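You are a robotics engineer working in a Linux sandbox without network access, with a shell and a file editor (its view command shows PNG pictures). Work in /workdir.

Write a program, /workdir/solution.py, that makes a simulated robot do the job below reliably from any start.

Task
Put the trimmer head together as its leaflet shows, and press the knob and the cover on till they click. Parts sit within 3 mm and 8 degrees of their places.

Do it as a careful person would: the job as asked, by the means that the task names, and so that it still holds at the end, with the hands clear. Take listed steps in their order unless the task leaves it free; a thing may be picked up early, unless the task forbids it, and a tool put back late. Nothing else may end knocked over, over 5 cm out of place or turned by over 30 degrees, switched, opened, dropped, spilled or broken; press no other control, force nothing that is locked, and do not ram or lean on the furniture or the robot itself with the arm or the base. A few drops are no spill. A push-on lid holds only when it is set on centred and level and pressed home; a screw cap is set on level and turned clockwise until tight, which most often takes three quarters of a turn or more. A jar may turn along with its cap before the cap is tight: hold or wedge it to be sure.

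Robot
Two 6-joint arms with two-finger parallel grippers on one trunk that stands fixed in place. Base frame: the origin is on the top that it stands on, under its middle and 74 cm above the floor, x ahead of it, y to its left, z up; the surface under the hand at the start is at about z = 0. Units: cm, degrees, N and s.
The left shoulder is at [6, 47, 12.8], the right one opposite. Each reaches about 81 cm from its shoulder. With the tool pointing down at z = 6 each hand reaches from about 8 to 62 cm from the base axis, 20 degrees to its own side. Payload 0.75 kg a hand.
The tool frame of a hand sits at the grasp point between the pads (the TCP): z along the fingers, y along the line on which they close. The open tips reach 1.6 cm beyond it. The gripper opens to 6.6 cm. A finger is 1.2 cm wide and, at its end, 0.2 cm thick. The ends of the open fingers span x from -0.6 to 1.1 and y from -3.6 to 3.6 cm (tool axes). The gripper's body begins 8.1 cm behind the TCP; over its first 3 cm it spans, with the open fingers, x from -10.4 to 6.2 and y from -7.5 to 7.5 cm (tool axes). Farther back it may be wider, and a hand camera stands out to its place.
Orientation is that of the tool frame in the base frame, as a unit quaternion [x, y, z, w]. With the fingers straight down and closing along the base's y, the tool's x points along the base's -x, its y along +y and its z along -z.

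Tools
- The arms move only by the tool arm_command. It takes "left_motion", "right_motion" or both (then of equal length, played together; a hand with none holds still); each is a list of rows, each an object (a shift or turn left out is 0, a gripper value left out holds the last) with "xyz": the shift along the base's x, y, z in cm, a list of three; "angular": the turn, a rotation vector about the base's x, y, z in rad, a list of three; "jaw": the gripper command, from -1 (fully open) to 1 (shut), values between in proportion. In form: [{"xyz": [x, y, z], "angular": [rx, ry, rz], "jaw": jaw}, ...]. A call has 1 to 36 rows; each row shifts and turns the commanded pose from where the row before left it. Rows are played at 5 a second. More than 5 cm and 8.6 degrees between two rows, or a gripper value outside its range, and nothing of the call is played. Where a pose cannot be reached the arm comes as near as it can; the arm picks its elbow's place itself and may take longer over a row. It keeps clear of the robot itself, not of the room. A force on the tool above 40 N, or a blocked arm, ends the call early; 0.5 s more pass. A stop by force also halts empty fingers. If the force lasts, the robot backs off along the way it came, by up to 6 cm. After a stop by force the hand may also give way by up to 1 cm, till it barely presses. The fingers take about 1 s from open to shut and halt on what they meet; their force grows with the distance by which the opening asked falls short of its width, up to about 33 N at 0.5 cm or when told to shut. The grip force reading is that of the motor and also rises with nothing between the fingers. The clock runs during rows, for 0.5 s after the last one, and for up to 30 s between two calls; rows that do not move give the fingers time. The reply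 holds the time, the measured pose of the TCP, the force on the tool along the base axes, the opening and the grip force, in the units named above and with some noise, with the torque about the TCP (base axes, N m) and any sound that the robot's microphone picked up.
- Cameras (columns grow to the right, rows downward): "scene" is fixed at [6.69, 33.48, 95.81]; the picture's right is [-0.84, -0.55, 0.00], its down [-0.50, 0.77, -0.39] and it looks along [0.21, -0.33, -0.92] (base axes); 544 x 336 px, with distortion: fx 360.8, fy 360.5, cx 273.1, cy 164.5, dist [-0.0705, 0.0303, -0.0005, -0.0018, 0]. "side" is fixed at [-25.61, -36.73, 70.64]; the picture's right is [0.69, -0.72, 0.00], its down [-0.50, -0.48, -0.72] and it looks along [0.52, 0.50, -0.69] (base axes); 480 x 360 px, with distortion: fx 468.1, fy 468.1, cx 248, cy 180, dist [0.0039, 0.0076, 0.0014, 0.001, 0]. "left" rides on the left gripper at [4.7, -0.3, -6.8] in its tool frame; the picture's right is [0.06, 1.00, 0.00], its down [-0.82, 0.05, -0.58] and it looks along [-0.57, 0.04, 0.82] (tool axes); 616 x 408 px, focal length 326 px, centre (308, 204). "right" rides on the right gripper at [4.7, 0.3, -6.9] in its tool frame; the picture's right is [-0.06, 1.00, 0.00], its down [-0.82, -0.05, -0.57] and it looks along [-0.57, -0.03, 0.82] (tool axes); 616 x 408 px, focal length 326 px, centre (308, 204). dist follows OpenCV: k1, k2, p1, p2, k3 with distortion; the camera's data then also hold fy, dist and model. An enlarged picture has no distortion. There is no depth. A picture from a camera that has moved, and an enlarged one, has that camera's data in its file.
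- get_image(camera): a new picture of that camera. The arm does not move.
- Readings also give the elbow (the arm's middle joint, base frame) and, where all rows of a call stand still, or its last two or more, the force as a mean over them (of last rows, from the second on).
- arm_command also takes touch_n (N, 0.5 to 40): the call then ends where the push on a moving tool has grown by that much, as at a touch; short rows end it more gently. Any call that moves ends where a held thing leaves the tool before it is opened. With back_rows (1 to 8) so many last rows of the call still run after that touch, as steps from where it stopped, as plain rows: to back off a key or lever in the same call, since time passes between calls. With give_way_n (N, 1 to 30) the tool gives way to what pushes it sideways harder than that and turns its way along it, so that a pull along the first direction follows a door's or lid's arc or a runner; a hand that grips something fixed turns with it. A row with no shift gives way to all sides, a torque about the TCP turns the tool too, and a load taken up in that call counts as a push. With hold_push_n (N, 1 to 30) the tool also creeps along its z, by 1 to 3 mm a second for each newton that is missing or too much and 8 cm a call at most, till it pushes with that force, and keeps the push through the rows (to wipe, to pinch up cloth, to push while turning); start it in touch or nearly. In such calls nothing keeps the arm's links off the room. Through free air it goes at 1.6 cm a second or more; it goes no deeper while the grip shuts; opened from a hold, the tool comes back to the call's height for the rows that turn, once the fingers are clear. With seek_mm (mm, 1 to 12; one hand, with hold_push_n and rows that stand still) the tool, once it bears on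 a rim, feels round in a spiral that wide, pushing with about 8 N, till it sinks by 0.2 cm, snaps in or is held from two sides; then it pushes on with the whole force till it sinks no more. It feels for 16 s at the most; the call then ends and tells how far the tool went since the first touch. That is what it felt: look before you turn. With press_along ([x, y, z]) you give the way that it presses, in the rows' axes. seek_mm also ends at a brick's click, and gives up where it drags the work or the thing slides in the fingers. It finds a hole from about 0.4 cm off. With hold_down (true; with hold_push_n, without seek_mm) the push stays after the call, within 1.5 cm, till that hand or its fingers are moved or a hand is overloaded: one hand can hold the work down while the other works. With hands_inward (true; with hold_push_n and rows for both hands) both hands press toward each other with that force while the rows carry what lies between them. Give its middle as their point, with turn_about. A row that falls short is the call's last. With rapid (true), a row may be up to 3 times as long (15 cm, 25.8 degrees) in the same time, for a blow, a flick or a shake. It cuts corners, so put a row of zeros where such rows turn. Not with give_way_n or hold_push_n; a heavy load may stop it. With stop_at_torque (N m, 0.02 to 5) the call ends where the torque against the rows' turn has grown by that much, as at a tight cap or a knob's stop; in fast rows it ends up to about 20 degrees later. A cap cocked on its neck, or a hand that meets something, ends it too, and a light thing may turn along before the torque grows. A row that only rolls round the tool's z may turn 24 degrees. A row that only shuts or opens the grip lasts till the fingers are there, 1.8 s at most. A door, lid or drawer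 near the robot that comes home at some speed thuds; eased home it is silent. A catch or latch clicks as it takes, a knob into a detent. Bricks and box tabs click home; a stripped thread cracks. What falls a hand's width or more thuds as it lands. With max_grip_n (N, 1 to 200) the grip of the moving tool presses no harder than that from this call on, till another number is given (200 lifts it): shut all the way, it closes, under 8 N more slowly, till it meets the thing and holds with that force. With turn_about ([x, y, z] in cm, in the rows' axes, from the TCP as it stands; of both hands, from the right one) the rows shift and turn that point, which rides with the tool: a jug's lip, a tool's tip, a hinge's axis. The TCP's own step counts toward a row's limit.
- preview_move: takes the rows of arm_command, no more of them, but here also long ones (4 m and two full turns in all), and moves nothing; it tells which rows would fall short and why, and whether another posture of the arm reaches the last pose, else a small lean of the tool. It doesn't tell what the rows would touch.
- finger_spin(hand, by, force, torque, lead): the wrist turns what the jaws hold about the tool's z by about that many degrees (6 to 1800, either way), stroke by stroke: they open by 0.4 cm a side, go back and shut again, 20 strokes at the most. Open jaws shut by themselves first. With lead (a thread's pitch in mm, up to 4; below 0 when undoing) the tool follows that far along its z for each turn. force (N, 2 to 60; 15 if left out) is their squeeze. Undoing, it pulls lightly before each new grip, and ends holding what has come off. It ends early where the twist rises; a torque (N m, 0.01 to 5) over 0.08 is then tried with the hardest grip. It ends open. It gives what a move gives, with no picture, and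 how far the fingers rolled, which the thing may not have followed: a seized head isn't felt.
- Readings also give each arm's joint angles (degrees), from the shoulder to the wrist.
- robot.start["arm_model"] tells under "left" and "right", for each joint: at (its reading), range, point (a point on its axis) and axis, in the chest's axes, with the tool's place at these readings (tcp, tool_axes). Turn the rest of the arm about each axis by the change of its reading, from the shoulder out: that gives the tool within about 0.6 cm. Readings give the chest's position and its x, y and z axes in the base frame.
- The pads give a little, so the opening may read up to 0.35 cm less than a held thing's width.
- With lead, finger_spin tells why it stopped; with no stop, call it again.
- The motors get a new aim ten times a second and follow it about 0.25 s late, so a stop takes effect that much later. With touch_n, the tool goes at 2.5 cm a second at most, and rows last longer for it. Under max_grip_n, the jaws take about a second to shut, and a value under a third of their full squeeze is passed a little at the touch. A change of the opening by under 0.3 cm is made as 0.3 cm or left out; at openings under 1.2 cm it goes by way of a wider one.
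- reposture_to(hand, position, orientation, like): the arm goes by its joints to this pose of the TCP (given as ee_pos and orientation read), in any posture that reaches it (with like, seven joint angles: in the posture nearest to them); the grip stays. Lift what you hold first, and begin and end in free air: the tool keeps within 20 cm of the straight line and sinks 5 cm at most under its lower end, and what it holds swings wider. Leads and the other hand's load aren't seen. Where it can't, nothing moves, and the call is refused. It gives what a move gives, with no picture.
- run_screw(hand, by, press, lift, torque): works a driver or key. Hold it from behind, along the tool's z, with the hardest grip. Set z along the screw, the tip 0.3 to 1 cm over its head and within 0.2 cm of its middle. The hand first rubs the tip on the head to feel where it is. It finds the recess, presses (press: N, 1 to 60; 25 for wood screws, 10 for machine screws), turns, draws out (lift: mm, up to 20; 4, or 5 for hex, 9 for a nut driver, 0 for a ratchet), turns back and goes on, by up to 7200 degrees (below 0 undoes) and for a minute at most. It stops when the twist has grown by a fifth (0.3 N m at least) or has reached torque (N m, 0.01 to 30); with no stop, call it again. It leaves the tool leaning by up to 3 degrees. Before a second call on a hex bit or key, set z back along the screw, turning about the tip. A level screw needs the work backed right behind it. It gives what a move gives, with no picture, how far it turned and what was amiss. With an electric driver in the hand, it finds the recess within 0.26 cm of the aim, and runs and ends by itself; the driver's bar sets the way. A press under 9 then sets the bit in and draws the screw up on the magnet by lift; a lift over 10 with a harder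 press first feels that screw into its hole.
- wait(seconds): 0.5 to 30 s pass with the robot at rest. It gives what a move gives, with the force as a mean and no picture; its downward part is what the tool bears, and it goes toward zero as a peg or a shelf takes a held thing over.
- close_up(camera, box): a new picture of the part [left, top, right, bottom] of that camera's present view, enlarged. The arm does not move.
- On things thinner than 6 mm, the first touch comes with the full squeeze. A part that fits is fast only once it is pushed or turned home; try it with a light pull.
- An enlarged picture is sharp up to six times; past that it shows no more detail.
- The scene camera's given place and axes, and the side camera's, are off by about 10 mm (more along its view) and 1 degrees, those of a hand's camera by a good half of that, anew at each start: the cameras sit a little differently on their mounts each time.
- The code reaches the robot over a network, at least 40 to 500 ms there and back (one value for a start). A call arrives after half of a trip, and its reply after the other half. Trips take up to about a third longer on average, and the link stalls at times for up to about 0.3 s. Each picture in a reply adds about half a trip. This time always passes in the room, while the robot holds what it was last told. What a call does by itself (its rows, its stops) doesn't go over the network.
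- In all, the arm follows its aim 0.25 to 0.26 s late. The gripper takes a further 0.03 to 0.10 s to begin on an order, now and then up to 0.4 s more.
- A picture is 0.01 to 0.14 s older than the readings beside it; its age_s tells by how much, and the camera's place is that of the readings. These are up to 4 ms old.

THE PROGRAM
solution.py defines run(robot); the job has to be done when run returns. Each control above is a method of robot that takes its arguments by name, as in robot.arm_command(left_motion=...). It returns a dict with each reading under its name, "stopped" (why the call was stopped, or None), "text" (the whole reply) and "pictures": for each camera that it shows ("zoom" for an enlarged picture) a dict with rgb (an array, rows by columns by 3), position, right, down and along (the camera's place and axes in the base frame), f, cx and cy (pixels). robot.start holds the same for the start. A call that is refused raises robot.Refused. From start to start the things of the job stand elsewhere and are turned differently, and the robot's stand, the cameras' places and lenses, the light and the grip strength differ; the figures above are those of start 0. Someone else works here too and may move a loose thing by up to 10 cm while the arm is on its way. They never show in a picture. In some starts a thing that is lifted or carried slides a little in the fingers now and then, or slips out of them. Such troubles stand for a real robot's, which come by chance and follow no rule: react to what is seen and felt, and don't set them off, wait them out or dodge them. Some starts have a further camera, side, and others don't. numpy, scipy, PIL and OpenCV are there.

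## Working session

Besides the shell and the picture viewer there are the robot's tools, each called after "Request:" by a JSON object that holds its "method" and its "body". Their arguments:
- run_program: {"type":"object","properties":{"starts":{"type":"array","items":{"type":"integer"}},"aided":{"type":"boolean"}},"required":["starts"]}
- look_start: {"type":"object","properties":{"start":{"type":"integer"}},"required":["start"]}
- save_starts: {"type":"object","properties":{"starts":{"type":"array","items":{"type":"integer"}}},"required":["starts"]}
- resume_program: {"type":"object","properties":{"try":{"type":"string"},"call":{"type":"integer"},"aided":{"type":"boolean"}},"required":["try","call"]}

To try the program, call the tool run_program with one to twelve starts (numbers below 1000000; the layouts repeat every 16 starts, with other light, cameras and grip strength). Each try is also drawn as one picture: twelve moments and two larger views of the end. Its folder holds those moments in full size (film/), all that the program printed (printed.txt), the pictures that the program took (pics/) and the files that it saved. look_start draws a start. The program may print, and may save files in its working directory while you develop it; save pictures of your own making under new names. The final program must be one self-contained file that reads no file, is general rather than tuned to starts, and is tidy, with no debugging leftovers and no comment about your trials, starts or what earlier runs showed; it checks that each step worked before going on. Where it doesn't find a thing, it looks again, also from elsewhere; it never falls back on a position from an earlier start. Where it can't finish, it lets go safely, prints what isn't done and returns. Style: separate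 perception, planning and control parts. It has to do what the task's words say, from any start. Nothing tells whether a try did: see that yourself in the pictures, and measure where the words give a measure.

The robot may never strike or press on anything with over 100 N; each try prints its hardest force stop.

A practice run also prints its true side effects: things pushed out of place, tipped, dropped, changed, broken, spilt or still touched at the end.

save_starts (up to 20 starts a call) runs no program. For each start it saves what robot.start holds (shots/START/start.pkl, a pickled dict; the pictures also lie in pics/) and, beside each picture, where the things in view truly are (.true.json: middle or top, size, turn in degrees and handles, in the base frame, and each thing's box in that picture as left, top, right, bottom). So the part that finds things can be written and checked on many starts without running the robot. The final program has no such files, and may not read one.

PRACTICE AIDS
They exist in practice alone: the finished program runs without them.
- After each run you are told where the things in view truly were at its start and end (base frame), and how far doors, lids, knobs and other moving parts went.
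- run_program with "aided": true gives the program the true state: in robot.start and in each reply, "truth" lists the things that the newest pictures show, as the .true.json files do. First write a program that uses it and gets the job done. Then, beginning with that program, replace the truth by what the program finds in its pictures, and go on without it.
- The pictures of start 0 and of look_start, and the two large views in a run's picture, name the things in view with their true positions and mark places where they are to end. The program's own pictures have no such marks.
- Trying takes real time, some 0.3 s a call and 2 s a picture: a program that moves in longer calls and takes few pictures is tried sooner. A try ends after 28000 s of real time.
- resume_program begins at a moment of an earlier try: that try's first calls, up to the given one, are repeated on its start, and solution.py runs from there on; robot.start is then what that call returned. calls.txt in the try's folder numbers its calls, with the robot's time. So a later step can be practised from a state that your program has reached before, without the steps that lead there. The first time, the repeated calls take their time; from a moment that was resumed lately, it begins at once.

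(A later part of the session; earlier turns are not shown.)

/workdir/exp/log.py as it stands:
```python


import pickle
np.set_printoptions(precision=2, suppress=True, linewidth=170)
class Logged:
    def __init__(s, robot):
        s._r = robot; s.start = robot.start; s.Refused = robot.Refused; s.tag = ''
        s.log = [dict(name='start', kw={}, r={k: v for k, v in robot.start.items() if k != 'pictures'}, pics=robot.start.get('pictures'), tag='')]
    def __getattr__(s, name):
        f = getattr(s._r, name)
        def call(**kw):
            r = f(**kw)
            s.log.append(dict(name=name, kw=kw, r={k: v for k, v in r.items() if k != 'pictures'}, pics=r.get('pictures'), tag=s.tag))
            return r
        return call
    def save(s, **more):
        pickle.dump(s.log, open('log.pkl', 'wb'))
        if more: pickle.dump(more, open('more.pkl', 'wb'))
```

View /workdir/tmp/m4.png

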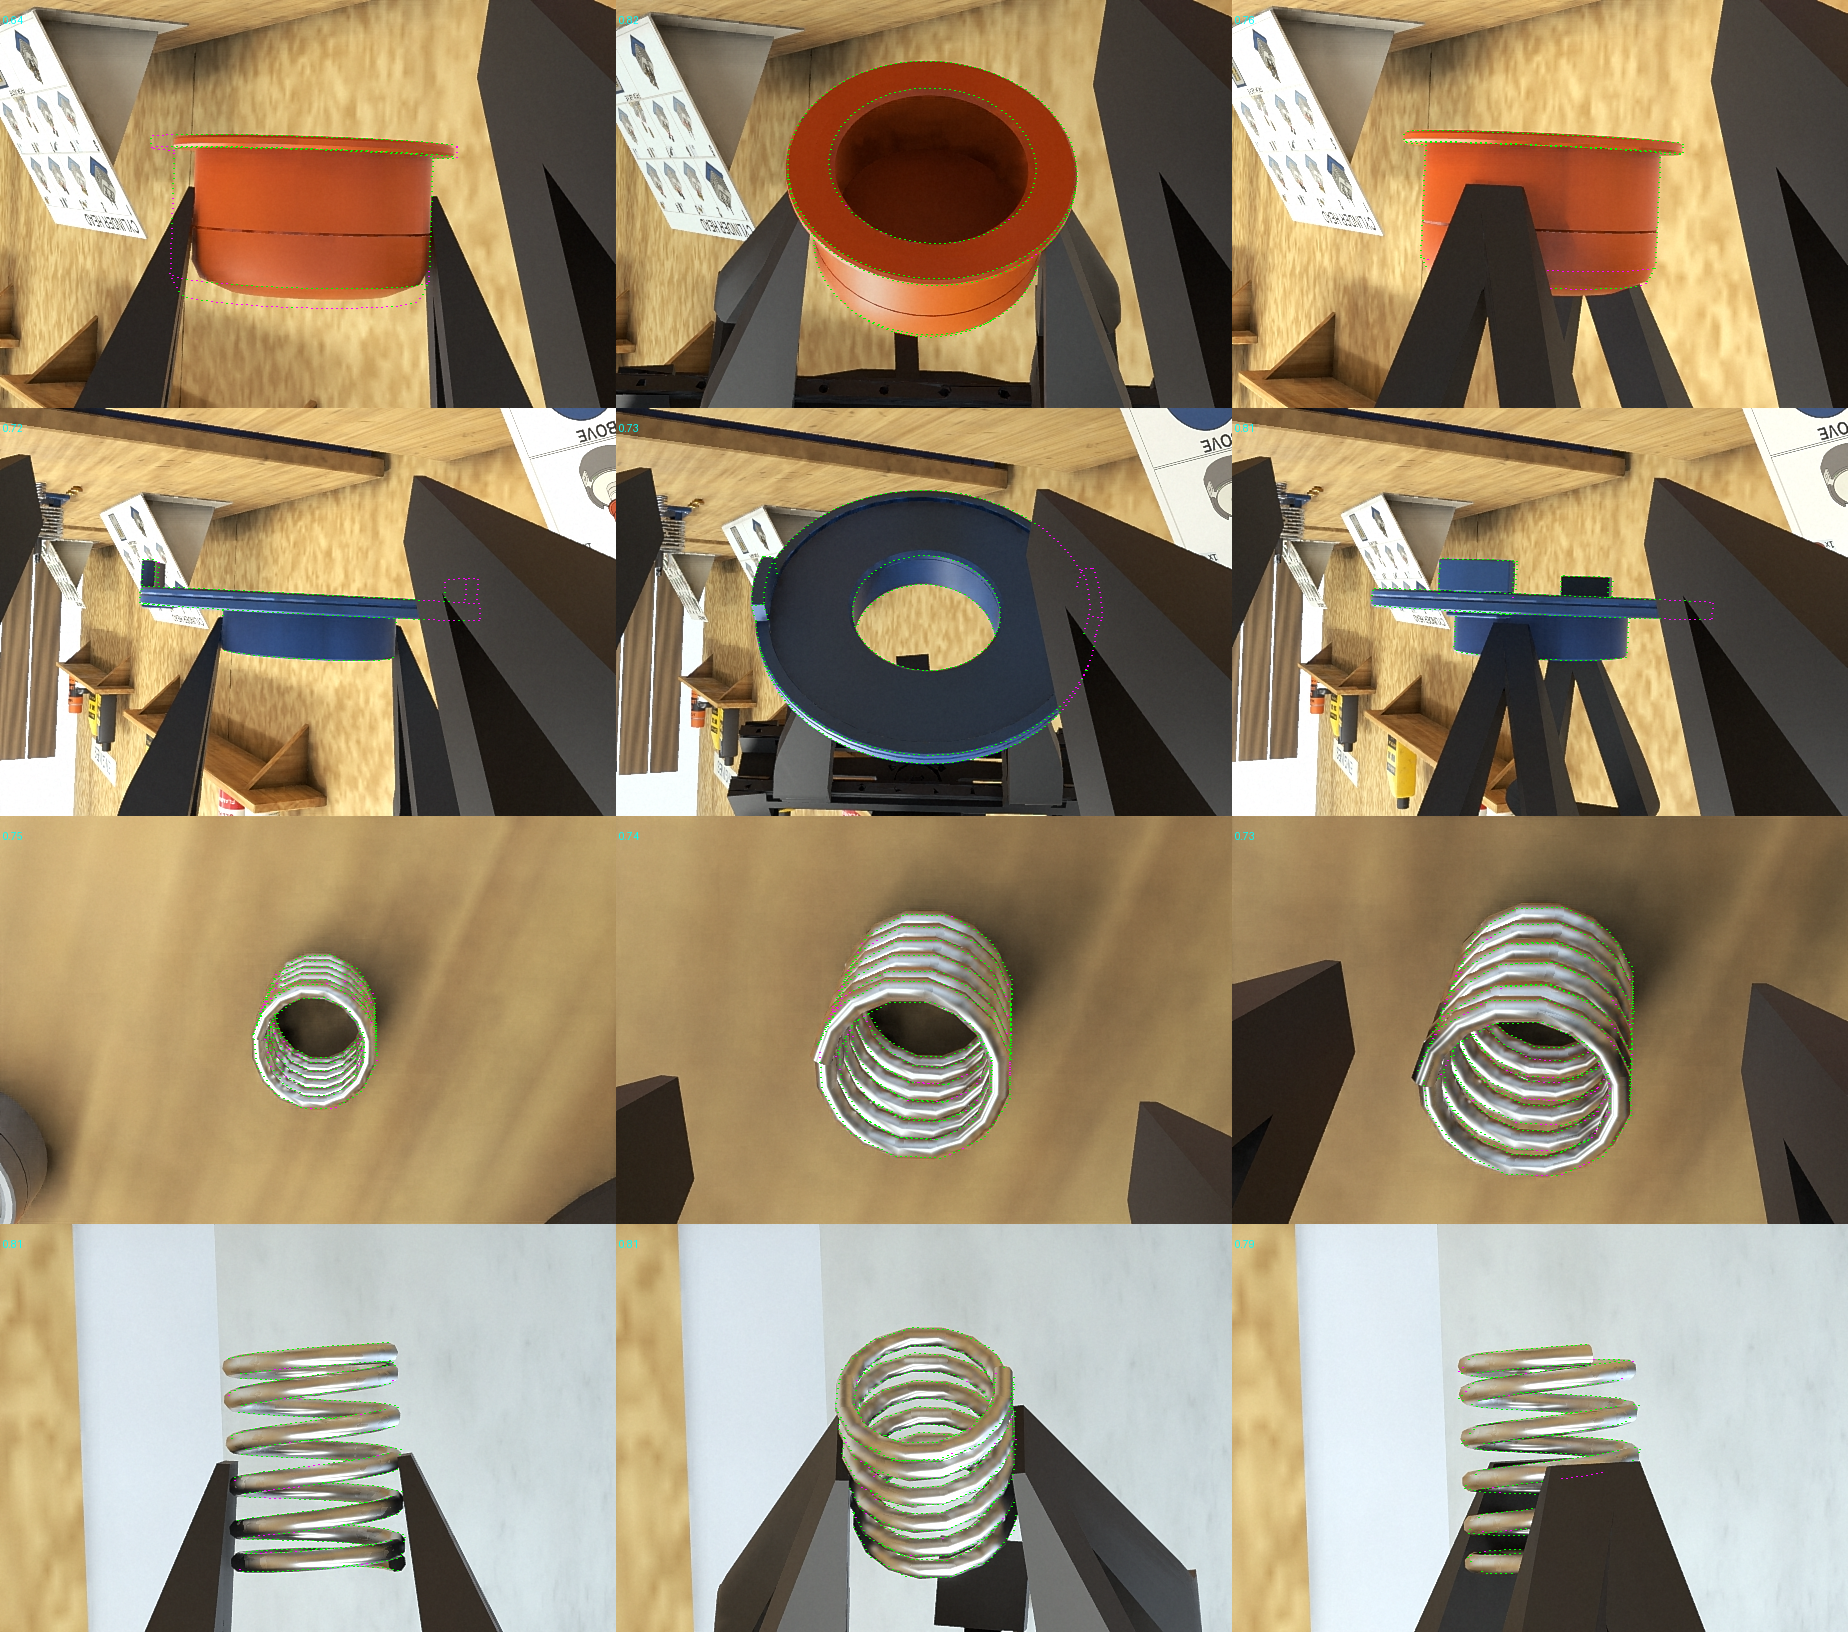

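```bash
cd /workdir && ls && wc -l src/*.py exp/*.py lib/*.py && cat mk.sh && cat src/a_geom.py src/b_shape.py src/c_parts.py
```

```text
__pycache__
exp
lib
mk.sh
pics
runs
shots
solution.py
src
start0
tmp
   96 src/a_geom.py
   74 src/b_shape.py
  111 src/c_parts.py
  210 src/d_fit.py
   68 src/e_chain.py
   86 src/f_survey.py
   57 src/g_sight.py
  118 src/h_arm.py
   44 exp/base.py
   18 exp/log.py
   18 exp/pulse.py
   14 exp/settle.py
   18 exp/show.py
   97 lib/dev.py
   65 lib/exp_base.py
   30 lib/kin0.py
   14 lib/mont.py
  121 lib/shapes0.py
 1259 total
#!/bin/bash
cd /workdir; if [ -n "$1" ]; then cat src/*.py exp/log.py "$@" > solution.py; else cat src/*.py > solution.py; fi; python3 -m py_compile solution.py
import re

import cv2
import numpy as np
from scipy.spatial.transform import Rotation

# ----------------------------------------------------------------------------
# Geometry: poses are 4 x 4 matrices, lengths are cm, angles are rad
# ----------------------------------------------------------------------------

DEG = np.pi / 180
UP = np.array([0.0, 0.0, 1.0])


def rot(vector):
    return cv2.Rodrigues(np.asarray(vector, float).reshape(3, 1))[0]


def rotvec(matrix):
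    return Rotation.from_matrix(matrix).as_rotvec()


def pose(place=(0, 0, 0), turn=None):
    out = np.eye(4)
    out[:3, 3] = place
    if turn is not None:
        out[:3, :3] = turn
    return out


def upright(x, y, z=0.0, yaw=0.0):
    return pose((x, y, z), rot(UP * yaw))


def inv(a):
    return pose(-a[:3, :3].T @ a[:3, 3], a[:3, :3].T)


def apply(a, points):
    return np.asarray(points, float) @ a[:3, :3].T + a[:3, 3]


def twist(six):
    return pose(six[:3], rot(six[3:]))


def untwist(a):
    return np.r_[a[:3, 3], rotvec(a[:3, :3])]


def yaw_of(a):
    return np.arctan2(a[1, 0] - a[0, 1], a[0, 0] + a[1, 1])


def tilt_of(a):
    return np.arccos(np.clip(a[2, 2], -1, 1))


def wrap(angle, period=2 * np.pi):
    return (angle + period / 2) % period - period / 2


def norm(vector):
    return float(np.linalg.norm(vector))


def unit(vector):
    vector = np.asarray(vector, float)
    return vector / np.maximum(np.linalg.norm(vector, axis=-1, keepdims=True), 1e-12)


def polar(radius, angle):
    return np.stack([radius * np.cos(angle), radius * np.sin(angle)], -1)


def lifted(points, z):
    points = np.asarray(points, float)
    return np.column_stack([points, np.broadcast_to(z, len(points))])


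def squared_up(matrix):
    u, _, v = np.linalg.svd(matrix)
    return u @ v


def gap(a, b):
    """The shift and the turn, in the outer frame's axes, that take pose a to pose b."""
    return np.r_[b[:3, 3] - a[:3, 3], rotvec(b[:3, :3] @ a[:3, :3].T)]


def adjoint(a):
    """Carries a twist from a pose's own frame to the outer one."""
    out = np.zeros((6, 6))
    out[:3, :3] = out[3:, 3:] = a[:3, :3]
    out[:3, 3:] = np.cross(a[:3, 3], a[:3, :3].T).T
    return out


class Shape:
    """A solid as a camera sees it: creases, round flanks, and faces that hide things."""

    def __init__(self):
        self.creases = np.zeros((0, 2, 3))
        self.flanks, self.wires = [], []
        self.faces = np.zeros((0, 3, 3))

    def line(self, points, closed=False):
        points = np.asarray(points, float)
        if closed:
            points = np.vstack([points, points[:1]])
        self.creases = np.vstack([self.creases, np.stack([points[:-1], points[1:]], 1)])

    def strip(self, a, b, closed=False):
        a, b = np.asarray(a, float), np.asarray(b, float)
        if closed:
            a, b = np.vstack([a, a[:1]]), np.vstack([b, b[:1]])
        self.faces = np.vstack([self.faces, np.stack([a[:-1], a[1:], b[1:]], 1),
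                                np.stack([a[:-1], b[1:], b[:-1]], 1)])

    def prism(self, foot, top, lines=True, corners=None):
        """A convex solid between two outlines."""
        foot, top = np.asarray(foot, float), np.asarray(top, float)
        self.strip(foot, top, closed=True)
        for outline in (foot, top):
            self.strip(outline[1:], outline[[0] * (len(outline) - 1)])
            if lines:
                self.line(outline, closed=True)
        if lines:
            for k in range(len(foot)) if corners is None else corners:
                self.line([foot[k], top[k]])

    def box(self, low, high, lines=True):
        outline = [(low[0], low[1]), (high[0], low[1]), (high[0], high[1]), (low[0], high[1])]
        self.prism(lifted(outline, low[2]), lifted(outline, high[2]), lines)

    def ring(self, radius, z):
        self.line(lifted(polar(radius, np.arange(72) * 5 * DEG), z), closed=True)

    def turned(self, profile, rings, flanks=()):
        """A solid of revolution from (radius, z) points; rings and flanks index into them."""
        around = np.arange(36) * 10 * DEG
        circles = [lifted(polar(r, around), z) for r, z in profile]
        for a, b in zip(circles, circles[1:]):
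            self.strip(a, b, closed=True)
        for k in rings:
            self.ring(*profile[k])
        self.flanks += [(*profile[k], *profile[k + 1]) for k in flanks]

    def wire(self, points, radius):
        """A round wire that runs about level."""
        self.wires.append((points, radius))
        across = unit(np.cross(np.gradient(points, axis=0), UP))
        lines = [points + 0.9 * radius * way for way in (across, UP, -across, -UP, across)]
        for a, b in zip(lines, lines[1:]):
            self.strip(a, b)

    def segments(self, eye):
        """The creases and the outlines of the round faces, for an eye in the shape's frame."""
        out = [self.creases]
        for points, radius in self.wires:
            across = radius * unit(np.cross(np.gradient(points, axis=0), points - eye))
            out += [np.stack([line[:-1], line[1:]], 1) for line in (points + across, points - across)]
        away, bearing = np.hypot(eye[0], eye[1]), np.arctan2(eye[1], eye[0])
        for r0, z0, r1, z1 in self.flanks:
            ratio = (r0 + (r1 - r0) * (eye[2] - z0) / (z1 - z0)) / max(away, 1e-6)
            spread = np.arccos(np.clip(ratio, -1, 1))
            for angle in (bearing + spread, bearing - spread):
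                foot = np.r_[polar(r0, angle), z0]
                out.append([[foot, np.r_[polar(r1, angle), z1] if abs(ratio) < 1 else foot]])
        return np.concatenate(out)


def housing_shape():
    """The x axis runs through the eyelet slots; the notches for the cover lie on the y axis."""
    shape, rim, floor = Shape(), 3.8, 0.4
    for mirror in [(1, 1), (1, -1), (-1, 1), (-1, -1)]:
        walls, slots, notches = [], [], []
        for radius, flat, corner, foot in [(5.2, 5.05, 1.24, 0), (4.8, 4.65, 1.19, floor)]:
            notch = np.arccos(1.06 / radius)
            arc = polar(radius, np.linspace(np.arctan2(corner, flat), notch, 14))
            walls.append(np.vstack([(flat, 0.74), arc]) * mirror)
            slots.append(np.array([(flat, 0), (flat, 0.74)]) * mirror)
            notches.append(polar(radius, np.linspace(np.pi / 2, notch, 4)) * mirror)
            for outline, top in [(walls[-1], rim), (slots[-1], 2.0), (notches[-1], 2.9)]:
                shape.strip(lifted(outline, top), lifted(outline, foot))
                shape.line(lifted(outline, foot))
        for (outer, inner), top in [(walls, rim), (slots, 2.0), (notches, 2.9)]:
            shape.line(lifted(np.vstack([outer, inner[::-1]]), top), closed=top == rim)
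            shape.strip(lifted(outer, top), lifted(inner, top))
            if top < rim:
                cheek = lifted([outer[-1], inner[-1]], top), lifted([outer[-1], inner[-1]], rim)
                shape.strip(*cheek)
                for edge in zip(*cheek):
                    shape.line(edge)
    shape.turned([(0, floor), (4.85, floor)], [])
    shape.flanks.append((5.2, 0, 5.2, 2.9))
    post = polar(0.855, np.arange(6) * 60 * DEG)
    shape.prism(lifted(post, floor), lifted(post, 1.38), lines=False)
    shape.line(lifted(post, 1.38), closed=True)
    shape.turned([(0.74, 1.38), (0.6, 1.56), (0, 1.56)], [1])
    return shape


def eyelet_shape():
    """Two flanges with a web between them; the line's hole runs along x."""
    def section(x, half, corner):
        centres = [(half - corner, 1.8 - corner), (corner - half, 1.8 - corner), (corner - half, corner),
                   (half - corner, corner)]
        outline = np.vstack([polar(corner, (k + np.linspace(0, 1, 4)) * np.pi / 2) + c for k, c in enumerate(centres)])
        return np.roll(lifted(outline, x), 1, axis=1)

    shape = Shape()
    shape.prism(section(-0.24, 0.705, 0.05), section(0.24, 0.705, 0.05), corners=[])
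    for side in (1, -1):
        shape.prism(section(0.24 * side, 1.0, 0.18), section(0.487 * side, 1.0, 0.18), corners=[])
        hole = polar(0.315, np.arange(24) * 15 * DEG) + (0, 0.9)
        shape.line(np.roll(lifted(hole, 0.488 * side), 1, axis=1), closed=True)
        shape.line([(-0.24, 0.69 * side, 1.785), (0.24, 0.69 * side, 1.785)])
    return shape


def turned_shape(profile, rings, flanks):
    shape = Shape()
    shape.turned(profile, rings, flanks)
    return shape


def cover_shape():
    """The y axis runs through the two pads that mark its tabs."""
    shape = turned_shape([(2.28, 0.9), (5.2, 0.9), (5.2, 1.29), (2.68, 1.29), (2.68, 2.6), (2.28, 2.6), (2.28, 0.9)],
                         [0, 1, 2, 3, 4, 5], [1, 3])
    for side in (1, -1):
        shape.line(lifted(np.array([(0.66, 5.1), (0.66, 4.23), (-0.66, 4.23), (-0.66, 5.1)]) * side, 1.41))
    return shape


def finger_shape(opening):
    """Both fingers, in the tool's frame."""
    shape = Shape()
    for side in (1, -1):
        def point(x, up, out=0.0):
            return x, side * (0.506 * opening - 0.027 + 0.099 * up + out), 1.6 - up

        def section(up, half, thick):
            return np.array([point(half, up), point(-half, up), point(-half, up, thick), point(half, up, thick)])

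        tip, knuckle = section(0, 0.507, 0.163), section(4, 1.62, 1.6)
        shape.prism(tip, knuckle, lines=False)
        shape.line(tip, closed=True)
        for k in (0, 1, 3):
            shape.line([tip[k], knuckle[k]])
        shape.line([point(0.63, 3.98, -0.002), point(0, 1.78, -0.002), point(-1.11, 5.78, -0.002)])
        sections = [knuckle, section(4.9, 1.9, 2.05), section(5.5, 2.8, 2.3), section(7.5, 2.9, 2.2)]
        for a, b in zip(sections, sections[1:]):
            shape.prism(a, b, lines=False)
    slant = pose((0.36, 0, 1.6), rot([0, 4.4 * DEG, 0])) @ pose((0, 0, -1.6))
    shape.faces, shape.creases = apply(slant, shape.faces), apply(slant, shape.creases)
    return shape


class Kind:
    """A kind of part: its looks, its symmetry, and where the fingertips take it."""

    def __init__(self, name, shape, radius, height, period=None, width=None, hold=None):
        self.name, self.shape, self.radius, self.height = name, shape, radius, height
        self.period, self.width, self.hold = period, width, hold
        self.middle = np.array([0, 0, height / 2])


HOUSING = Kind("housing", housing_shape(), 5.2, 3.8, np.pi)
EYELET = Kind("eyelet", eyelet_shape(), 1.1, 1.8, np.pi, width=0.975, hold=0.6)
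HUB = Kind("hub", turned_shape([(0, 0), (1.3, 0), (1.3, 2.2), (1.1, 2.2), (1.1, 1.3), (0, 1.3)], [1, 2, 3, 4], [1]),
           1.3, 2.2, width=2.6, hold=0.8)
SPRING = Kind("spring", turned_shape([(0.8, 0), (1.0, 0), (1.0, 2.6), (0.8, 2.6)], [1, 2, 3], [1]),
              1.0, 2.6, width=2.0, hold=1.3)
SPOOL = Kind("spool", turned_shape([(0, 0), (4.15, 0), (4.15, 0.25), (3.83, 0.25), (3.83, 2.3), (4.15, 2.3), (4.15, 2.55),
                                    (1.7, 2.55), (1.7, 4.1), (1.5, 4.3), (0, 4.3)], [1, 2, 5, 6, 7, 8, 9], [1, 3, 5, 7]),
             4.15, 4.3, width=3.4, hold=2.9)
KNOB = Kind("knob", turned_shape([(0, 0), (2.6, 0), (2.6, 0.25), (2.2, 0.25), (2.2, 2.0), (2.05, 2.8), (0, 2.8)],
                                 [1, 2, 3, 5], [1, 3, 4]), 2.6, 2.8, width=4.4, hold=0.9)
COVER = Kind("cover", cover_shape(), 5.2, 2.6, np.pi, width=5.36, hold=1.6)
```

```bash
cd /workdir && cat src/d_fit.py src/e_chain.py
```

```text
class Picture:
    """A camera picture with its projection and its gradients."""

    PAD = 160

    def __init__(self, data):
        self.rgb = data["rgb"]
        self.focal = np.array([data["f"], data.get("fy", data["f"])], float)
        self.centre = np.array([data["cx"], data["cy"]], float) - 0.5
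        self.dist = np.asarray(data["dist"], float) if "dist" in data else None
        self.size = np.array(self.rgb.shape[1::-1])
        self.told = pose(data["position"], squared_up(np.column_stack([data["right"], data["down"], data["along"]])))
        self._tone, self._bins, self._maps = None, None, {}

    def project(self, points):
        """Pixels of points given in the camera's frame."""
        points = np.asarray(points, float)
        flat = points[..., :2] / np.maximum(points[..., 2:], 0.1)
        if self.dist is not None:
            r2 = np.minimum((flat ** 2).sum(-1, keepdims=True), 1.5)
            flat = flat * (1 + self.dist[0] * r2 + self.dist[1] * r2 ** 2)
        return flat * self.focal + self.centre

    def rays(self, pixels):
        flat = (np.asarray(pixels, float) - self.centre) / self.focal
        if self.dist is not None:
            bent = flat
            for _ in range(6):
                r2 = (flat ** 2).sum(-1, keepdims=True)
                flat = bent / (1 + self.dist[0] * r2 + self.dist[1] * r2 ** 2)
        return np.concatenate([flat, np.ones_like(flat[..., :1])], -1)

    def inside(self, pixels, margin=0):
        return ((pixels >= margin) & (pixels <= self.size - 1 - margin)).all(-1)

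    @property
    def tone(self):
        """Brightness and two colour differences, on a scale that favours the dark."""
        if self._tone is None:
            root = np.sqrt(self.rgb.astype(np.float32) + 6) * 16
            mix = np.float32([[0.3, 0.5, 0.2], [0.5, 0, -0.5], [-0.25, 0.5, -0.25]])
            self._tone = cv2.GaussianBlur(cv2.transform(root, mix), (0, 0), 0.8)
        return self._tone

    def colours(self, pixels, image=None):
        pixels = np.asarray(pixels, np.float32)
        shape = pixels.shape[:-1]
        pixels = pixels.reshape(len(pixels), -1, 2)
        image = self.tone if image is None else image
        out = cv2.remap(image, pixels, None, cv2.INTER_LINEAR, borderMode=cv2.BORDER_REPLICATE)
        return out.reshape(*shape, -1)

    @property
    def bins(self):
        """The strength of sharp edges in each of eight directions."""
        if self._bins is None:
            smooth = cv2.GaussianBlur(self.tone, (0, 0), 0.9)
            sharp = smooth - cv2.GaussianBlur(self.tone, (0, 0), 4.0)
            gx, gy = (cv2.Sobel(sharp, cv2.CV_32F, *d, scale=0.125) for d in ((1, 0), (0, 1)))
            xx, yy, xy = (gx * gx).sum(2), (gy * gy).sum(2), (gx * gy).sum(2)
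            strength = np.hypot(xx - yy, 2 * xy)
            strength /= strength + max(0.5, 8 * float(np.median(strength)))
            angle = np.arctan2(2 * xy, xx - yy) / 2
            self._bins = [strength * np.cos(angle - k * np.pi / 8) ** 8 for k in range(8)]
        return self._bins

    def edge_maps(self, blur):
        """The edges of each direction, widened by `blur` pixels and padded."""
        if blur not in self._maps:
            disc = cv2.getStructuringElement(cv2.MORPH_ELLIPSE, (2 * blur + 1,) * 2)
            self._maps[blur] = [np.pad(cv2.GaussianBlur(cv2.dilate(b, disc), (0, 0), 0.5 + blur / 2), self.PAD)
                                for b in self.bins]
        return self._maps[blur]


def hidden(points, faces, slack=0.06):
    """Which points lie behind a face; all are given in the camera's frame."""
    faces = faces[(faces[:, :, 2] > 0.5).all(1)]
    if not len(faces) or not len(points):
        return np.zeros(len(points), bool)
    sides = np.cross(faces, np.roll(faces, -1, 1))
    volume = np.einsum("ij,ij->i", sides[:, 0], faces[:, 2])
    keep = np.abs(volume) > 1e-7
    sides = (sides[keep] / volume[keep, None, None]).astype(np.float32)
    a, b, c = (points.astype(np.float32) @ sides[:, k].T for k in range(3))
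    nearer = a + b + c > (1 + slack / points[:, 2:]).astype(np.float32)
    return ((a >= 0) & (b >= 0) & (c >= 0) & nearer).any(1)


class Outline:
    """Points on the edges of a shape that a picture should show, with the shape at `place`."""

    def __init__(self, picture, shape, place, screens=None, spacing=5.0):
        segments = shape.segments(inv(place)[:3, 3])
        ends = apply(place, segments)
        pixels = picture.project(ends)
        length = np.linalg.norm(pixels[:, 1] - pixels[:, 0], axis=1)
        length = np.minimum(length, 3000) * (ends[:, :, 2] > 1).all(1)
        run = np.r_[0, np.cumsum(length)]
        at = np.arange(spacing / 2, run[-1], spacing)
        index = np.searchsorted(run, at, "right") - 1
        share = ((at - run[index]) / length[index])[:, None]
        points = segments[index, 0] * (1 - share) + segments[index, 1] * share
        along = unit(pixels[index, 1] - pixels[index, 0])
        normals = along[:, ::-1] * (1, -1)
        seen = apply(place, points)
        keep = np.flatnonzero(picture.inside(picture.project(seen), 3))
        keep = keep[~hidden(seen[keep], apply(place, shape.faces))]
        if screens is not None and len(screens):
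            step = np.column_stack([normals[keep], np.zeros(len(keep))])
            step *= 4 * seen[keep, 2:] / picture.focal[0]
            both = hidden(np.vstack([seen[keep] + step, seen[keep] - step]), screens, 0.1)
            keep = keep[~both.reshape(2, -1).any(0)]
        self.picture, self.index, self.share = picture, index[keep], share[keep]
        self.points, self.normals = points[keep], normals[keep]
        self.pixels = picture.project(seen[keep])

    def __len__(self):
        return len(self.points)

    def search(self, reach):
        """Finds the edges of the picture that cross each normal within `reach` pixels."""
        steps = np.arange(-int(reach) - 4, int(reach) + 5)
        line = self.pixels[:, None] + steps[:, None] * self.normals[:, None]
        along = (self.normals[:, ::-1] * (1, -1))[:, None]
        profile = sum(self.picture.colours(line + k * along) for k in (-3, -1.5, 0, 1.5, 3)) / 5
        slope = np.linalg.norm(profile[:, 2:] - profile[:, :-2], axis=2) / 2
        before, here, after = slope[:, 2:-4], slope[:, 3:-3], slope[:, 4:-2]
        peak = (here > before) & (here >= after)
        bend = np.minimum(before - 2 * here + after, -1e-6)
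        self.offsets = steps[4:-4] + np.clip((before - after) / (2 * bend), -0.5, 0.5)
        sharp = np.maximum(here - np.minimum(slope[:, :-6], slope[:, 6:]), 0) ** 2
        self.strengths = peak * sharp / (sharp + 2.0) * (1 + np.log1p(here / 4))

    def misses(self, place, sigma):
        """Each point's way to its edge in pixels, and how much to trust that."""
        moved = self.picture.project(apply(place, self.points)) - self.pixels
        gaps = self.offsets - (moved * self.normals).sum(1, keepdims=True)
        weights = self.strengths * np.exp(-0.5 * (gaps / sigma) ** 2)
        total = weights.sum(1)
        return (weights * gaps).sum(1) / (total + 1e-9), total / (total + 0.35)

    def jacobian(self, place):
        """The points' motion along their normals for a twist in the shape's frame."""
        seen = apply(place, self.points)
        pull = self.normals * self.picture.focal / seen[:, 2:]
        pull = np.column_stack([pull, -(pull * seen[:, :2]).sum(1) / seen[:, 2]]) @ place[:3, :3]
        return np.column_stack([pull, np.cross(self.points, pull)])

    def best_shift(self, reach, blur):
        """The shift in the picture at which the most edges match, and their share."""
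        reach = int(min(reach, Picture.PAD))
        maps = self.picture.edge_maps(blur)
        which = np.round(np.arctan2(self.normals[:, 1], self.normals[:, 0]) * 8 / np.pi)
        total = np.zeros((2 * reach + 1,) * 2, np.float32)
        for (u, v), k in zip(np.round(self.pixels).astype(int) + Picture.PAD - reach, which.astype(int) % 8):
            total += maps[k][v:v + 2 * reach + 1, u:u + 2 * reach + 1]
        v, u = np.unravel_index(total.argmax(), total.shape)
        return np.array([u, v]) - reach, total[v, u] / max(len(self), 1)


def slid(picture, place, shift, pivot):
    """The pose that shows the same view of a shape, `shift` pixels farther in the picture."""
    a = unit(apply(place, pivot))
    b = unit(picture.rays(picture.project(apply(place, pivot)) + shift))
    return pose(turn=rot(np.cross(a, b))) @ place


class Fit:
    """A shape's pose in a camera's frame, with the share of its edges that the pictures bear out."""

    def __init__(self, place, share, count, information):
        self.place, self.share, self.count, self.information = place, share, count, information


def fit_edges(pictures, shape, place, prior, spread, screens=None, sigmas=(6, 3.5, 2, 1.2)):
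    """Moves a shape onto the edges of pictures taken from one spot; `prior` holds it by `spread`."""
    stiffness = np.diag(1 / np.asarray(spread, float) ** 2)
    outlines, information = [], stiffness
    for sigma in sigmas:
        outlines = [Outline(p, shape, place, screens) for p in pictures]
        outlines = [o for o in outlines if len(o)]
        for outline in outlines:
            outline.search(3 * sigma + 2)
        for _ in range(8):
            information = stiffness.copy()
            pull = stiffness @ untwist(inv(place) @ prior)
            for outline in outlines:
                miss, trust = outline.misses(place, sigma)
                jacobian = outline.jacobian(place)
                weighted = jacobian.T * (trust / (2.0 + sigma ** 2))
                information += weighted @ jacobian
                pull += weighted @ miss
            place = place @ twist(1.3 * np.linalg.solve(information, pull))
    trust = [o.misses(place, 1.2)[1] for o in outlines]
    trust = np.concatenate(trust) if trust else np.zeros(0)
    return Fit(place, float(trust.mean()) if len(trust) else 0.0, len(trust), information)


def search(picture, shape, guesses, reach, screens=None, blur=3):
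    """The guessed poses, each slid to where it matches best within `reach` pixels; the best first."""
    found = []
    for guess in guesses:
        outline = Outline(picture, shape, guess, screens, spacing=7)
        if len(outline) >= 8:
            shift, score = outline.best_shift(reach, blur)
            found.append((score, slid(picture, guess, shift, outline.points.mean(0))))
    return sorted(found, key=lambda entry: -entry[0])


class Chain:
    """One arm's six joints, as the robot describes them."""

    USED = [0, 1, 3, 4, 5, 6]

    def __init__(self, start, side):
        model = start["arm_model"][side]
        chest = pose(start["chest position"], np.transpose(start["chest axes"]))
        self.points = apply(chest, np.array(model["point"])[self.USED])
        self.axes = unit(np.array(model["axis"])[self.USED] @ chest[:3, :3].T)
        self.tool = chest @ pose(model["tcp"], squared_up(np.transpose(model["tool_axes"])))
        self.limits = np.radians(model["range"])[self.USED]
        self.tool, self.points, self.axes = self.forward(-np.radians(model["at"])[self.USED])
        self.shoulder, self.wrist = self.points[1], apply(inv(self.tool), self.points[4])

    def forward(self, angles):
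        """The tool's pose, and a point and the direction of each joint's axis."""
        link, points, axes = np.eye(4), np.zeros((6, 3)), np.zeros((6, 3))
        for k, (point, axis) in enumerate(zip(self.points, self.axes)):
            points[k], axes[k] = apply(link, point), link[:3, :3] @ axis
            turn = rot(axis * angles[k])
            link = link @ pose(point - turn @ point, turn)
        return link @ self.tool, points, axes

    def at(self, angles):
        return self.forward(angles)[0]

    def jacobian(self, angles, point=(0, 0, 0)):
        """Shift of a point of the tool, and the tool's turn, for each joint."""
        tool, points, axes = self.forward(angles)
        return np.vstack([np.cross(axes, apply(tool, point) - points).T, axes.T])

    def solve(self, target):
        """The joint angles for a pose, with the elbow up, or None beyond the arm's length."""
        def turn_between(a, b, axis):
            return np.arctan2(np.cross(a, b) @ axis, a @ b - (a @ axis) * (b @ axis))

        goal = apply(target, self.wrist) - self.shoulder
        upper, lower = self.points[2] - self.shoulder, self.points[4] - self.points[2]
        bend = (goal @ goal - upper @ upper - lower @ lower) / (2 * norm(upper) * norm(lower))
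        if abs(bend) >= 1:
            return None
        waist = turn_between(np.cross(self.axes[1], UP), goal, self.axes[0])
        elbow = np.arccos(bend) - turn_between(upper, lower, self.axes[2])
        link = rot(self.axes[0] * waist)
        stretch = upper + rot(self.axes[2] * elbow) @ lower
        shoulder = turn_between(stretch, goal @ link, self.axes[1])
        link = link @ rot(self.axes[1] * (shoulder + elbow))
        rest = link.T @ target[:3, :3] @ self.tool[:3, :3].T
        roll, across, spin = self.axes[3:]
        pitch = np.arccos(np.clip(spin @ rest @ spin, -1, 1))
        forearm = turn_between(rot(across * pitch) @ spin, rest @ spin, roll)
        rest = (rot(roll * forearm) @ rot(across * pitch)).T @ rest
        angles = np.array([waist, shoulder, elbow, forearm, pitch, turn_between(across, rest @ across, spin)])
        return angles + np.linalg.lstsq(self.jacobian(angles), gap(self.at(angles), target), rcond=1e-3)[0]

    def agree(self, angles, tool):
        """The joint angles that agree best with rounded angles and a rounded pose of the tool."""
        weights = 1 / np.r_[[0.012] * 3, [0.06 * DEG] * 3, [0.05 * DEG] * 6]
        system = np.vstack([self.jacobian(angles), np.eye(6)]) * weights[:, None]
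        miss = np.r_[gap(self.at(angles), tool), np.zeros(6)] * weights
        return angles + np.linalg.lstsq(system, miss, rcond=None)[0]

    def read(self, reply, side):
        turn = Rotation.from_quat(reply[side + "_orientation"]).as_matrix()
        return self.agree(np.radians(reply[side + "_joint angles"])[self.USED], pose(reply[side + "_ee_pos"], turn))
```

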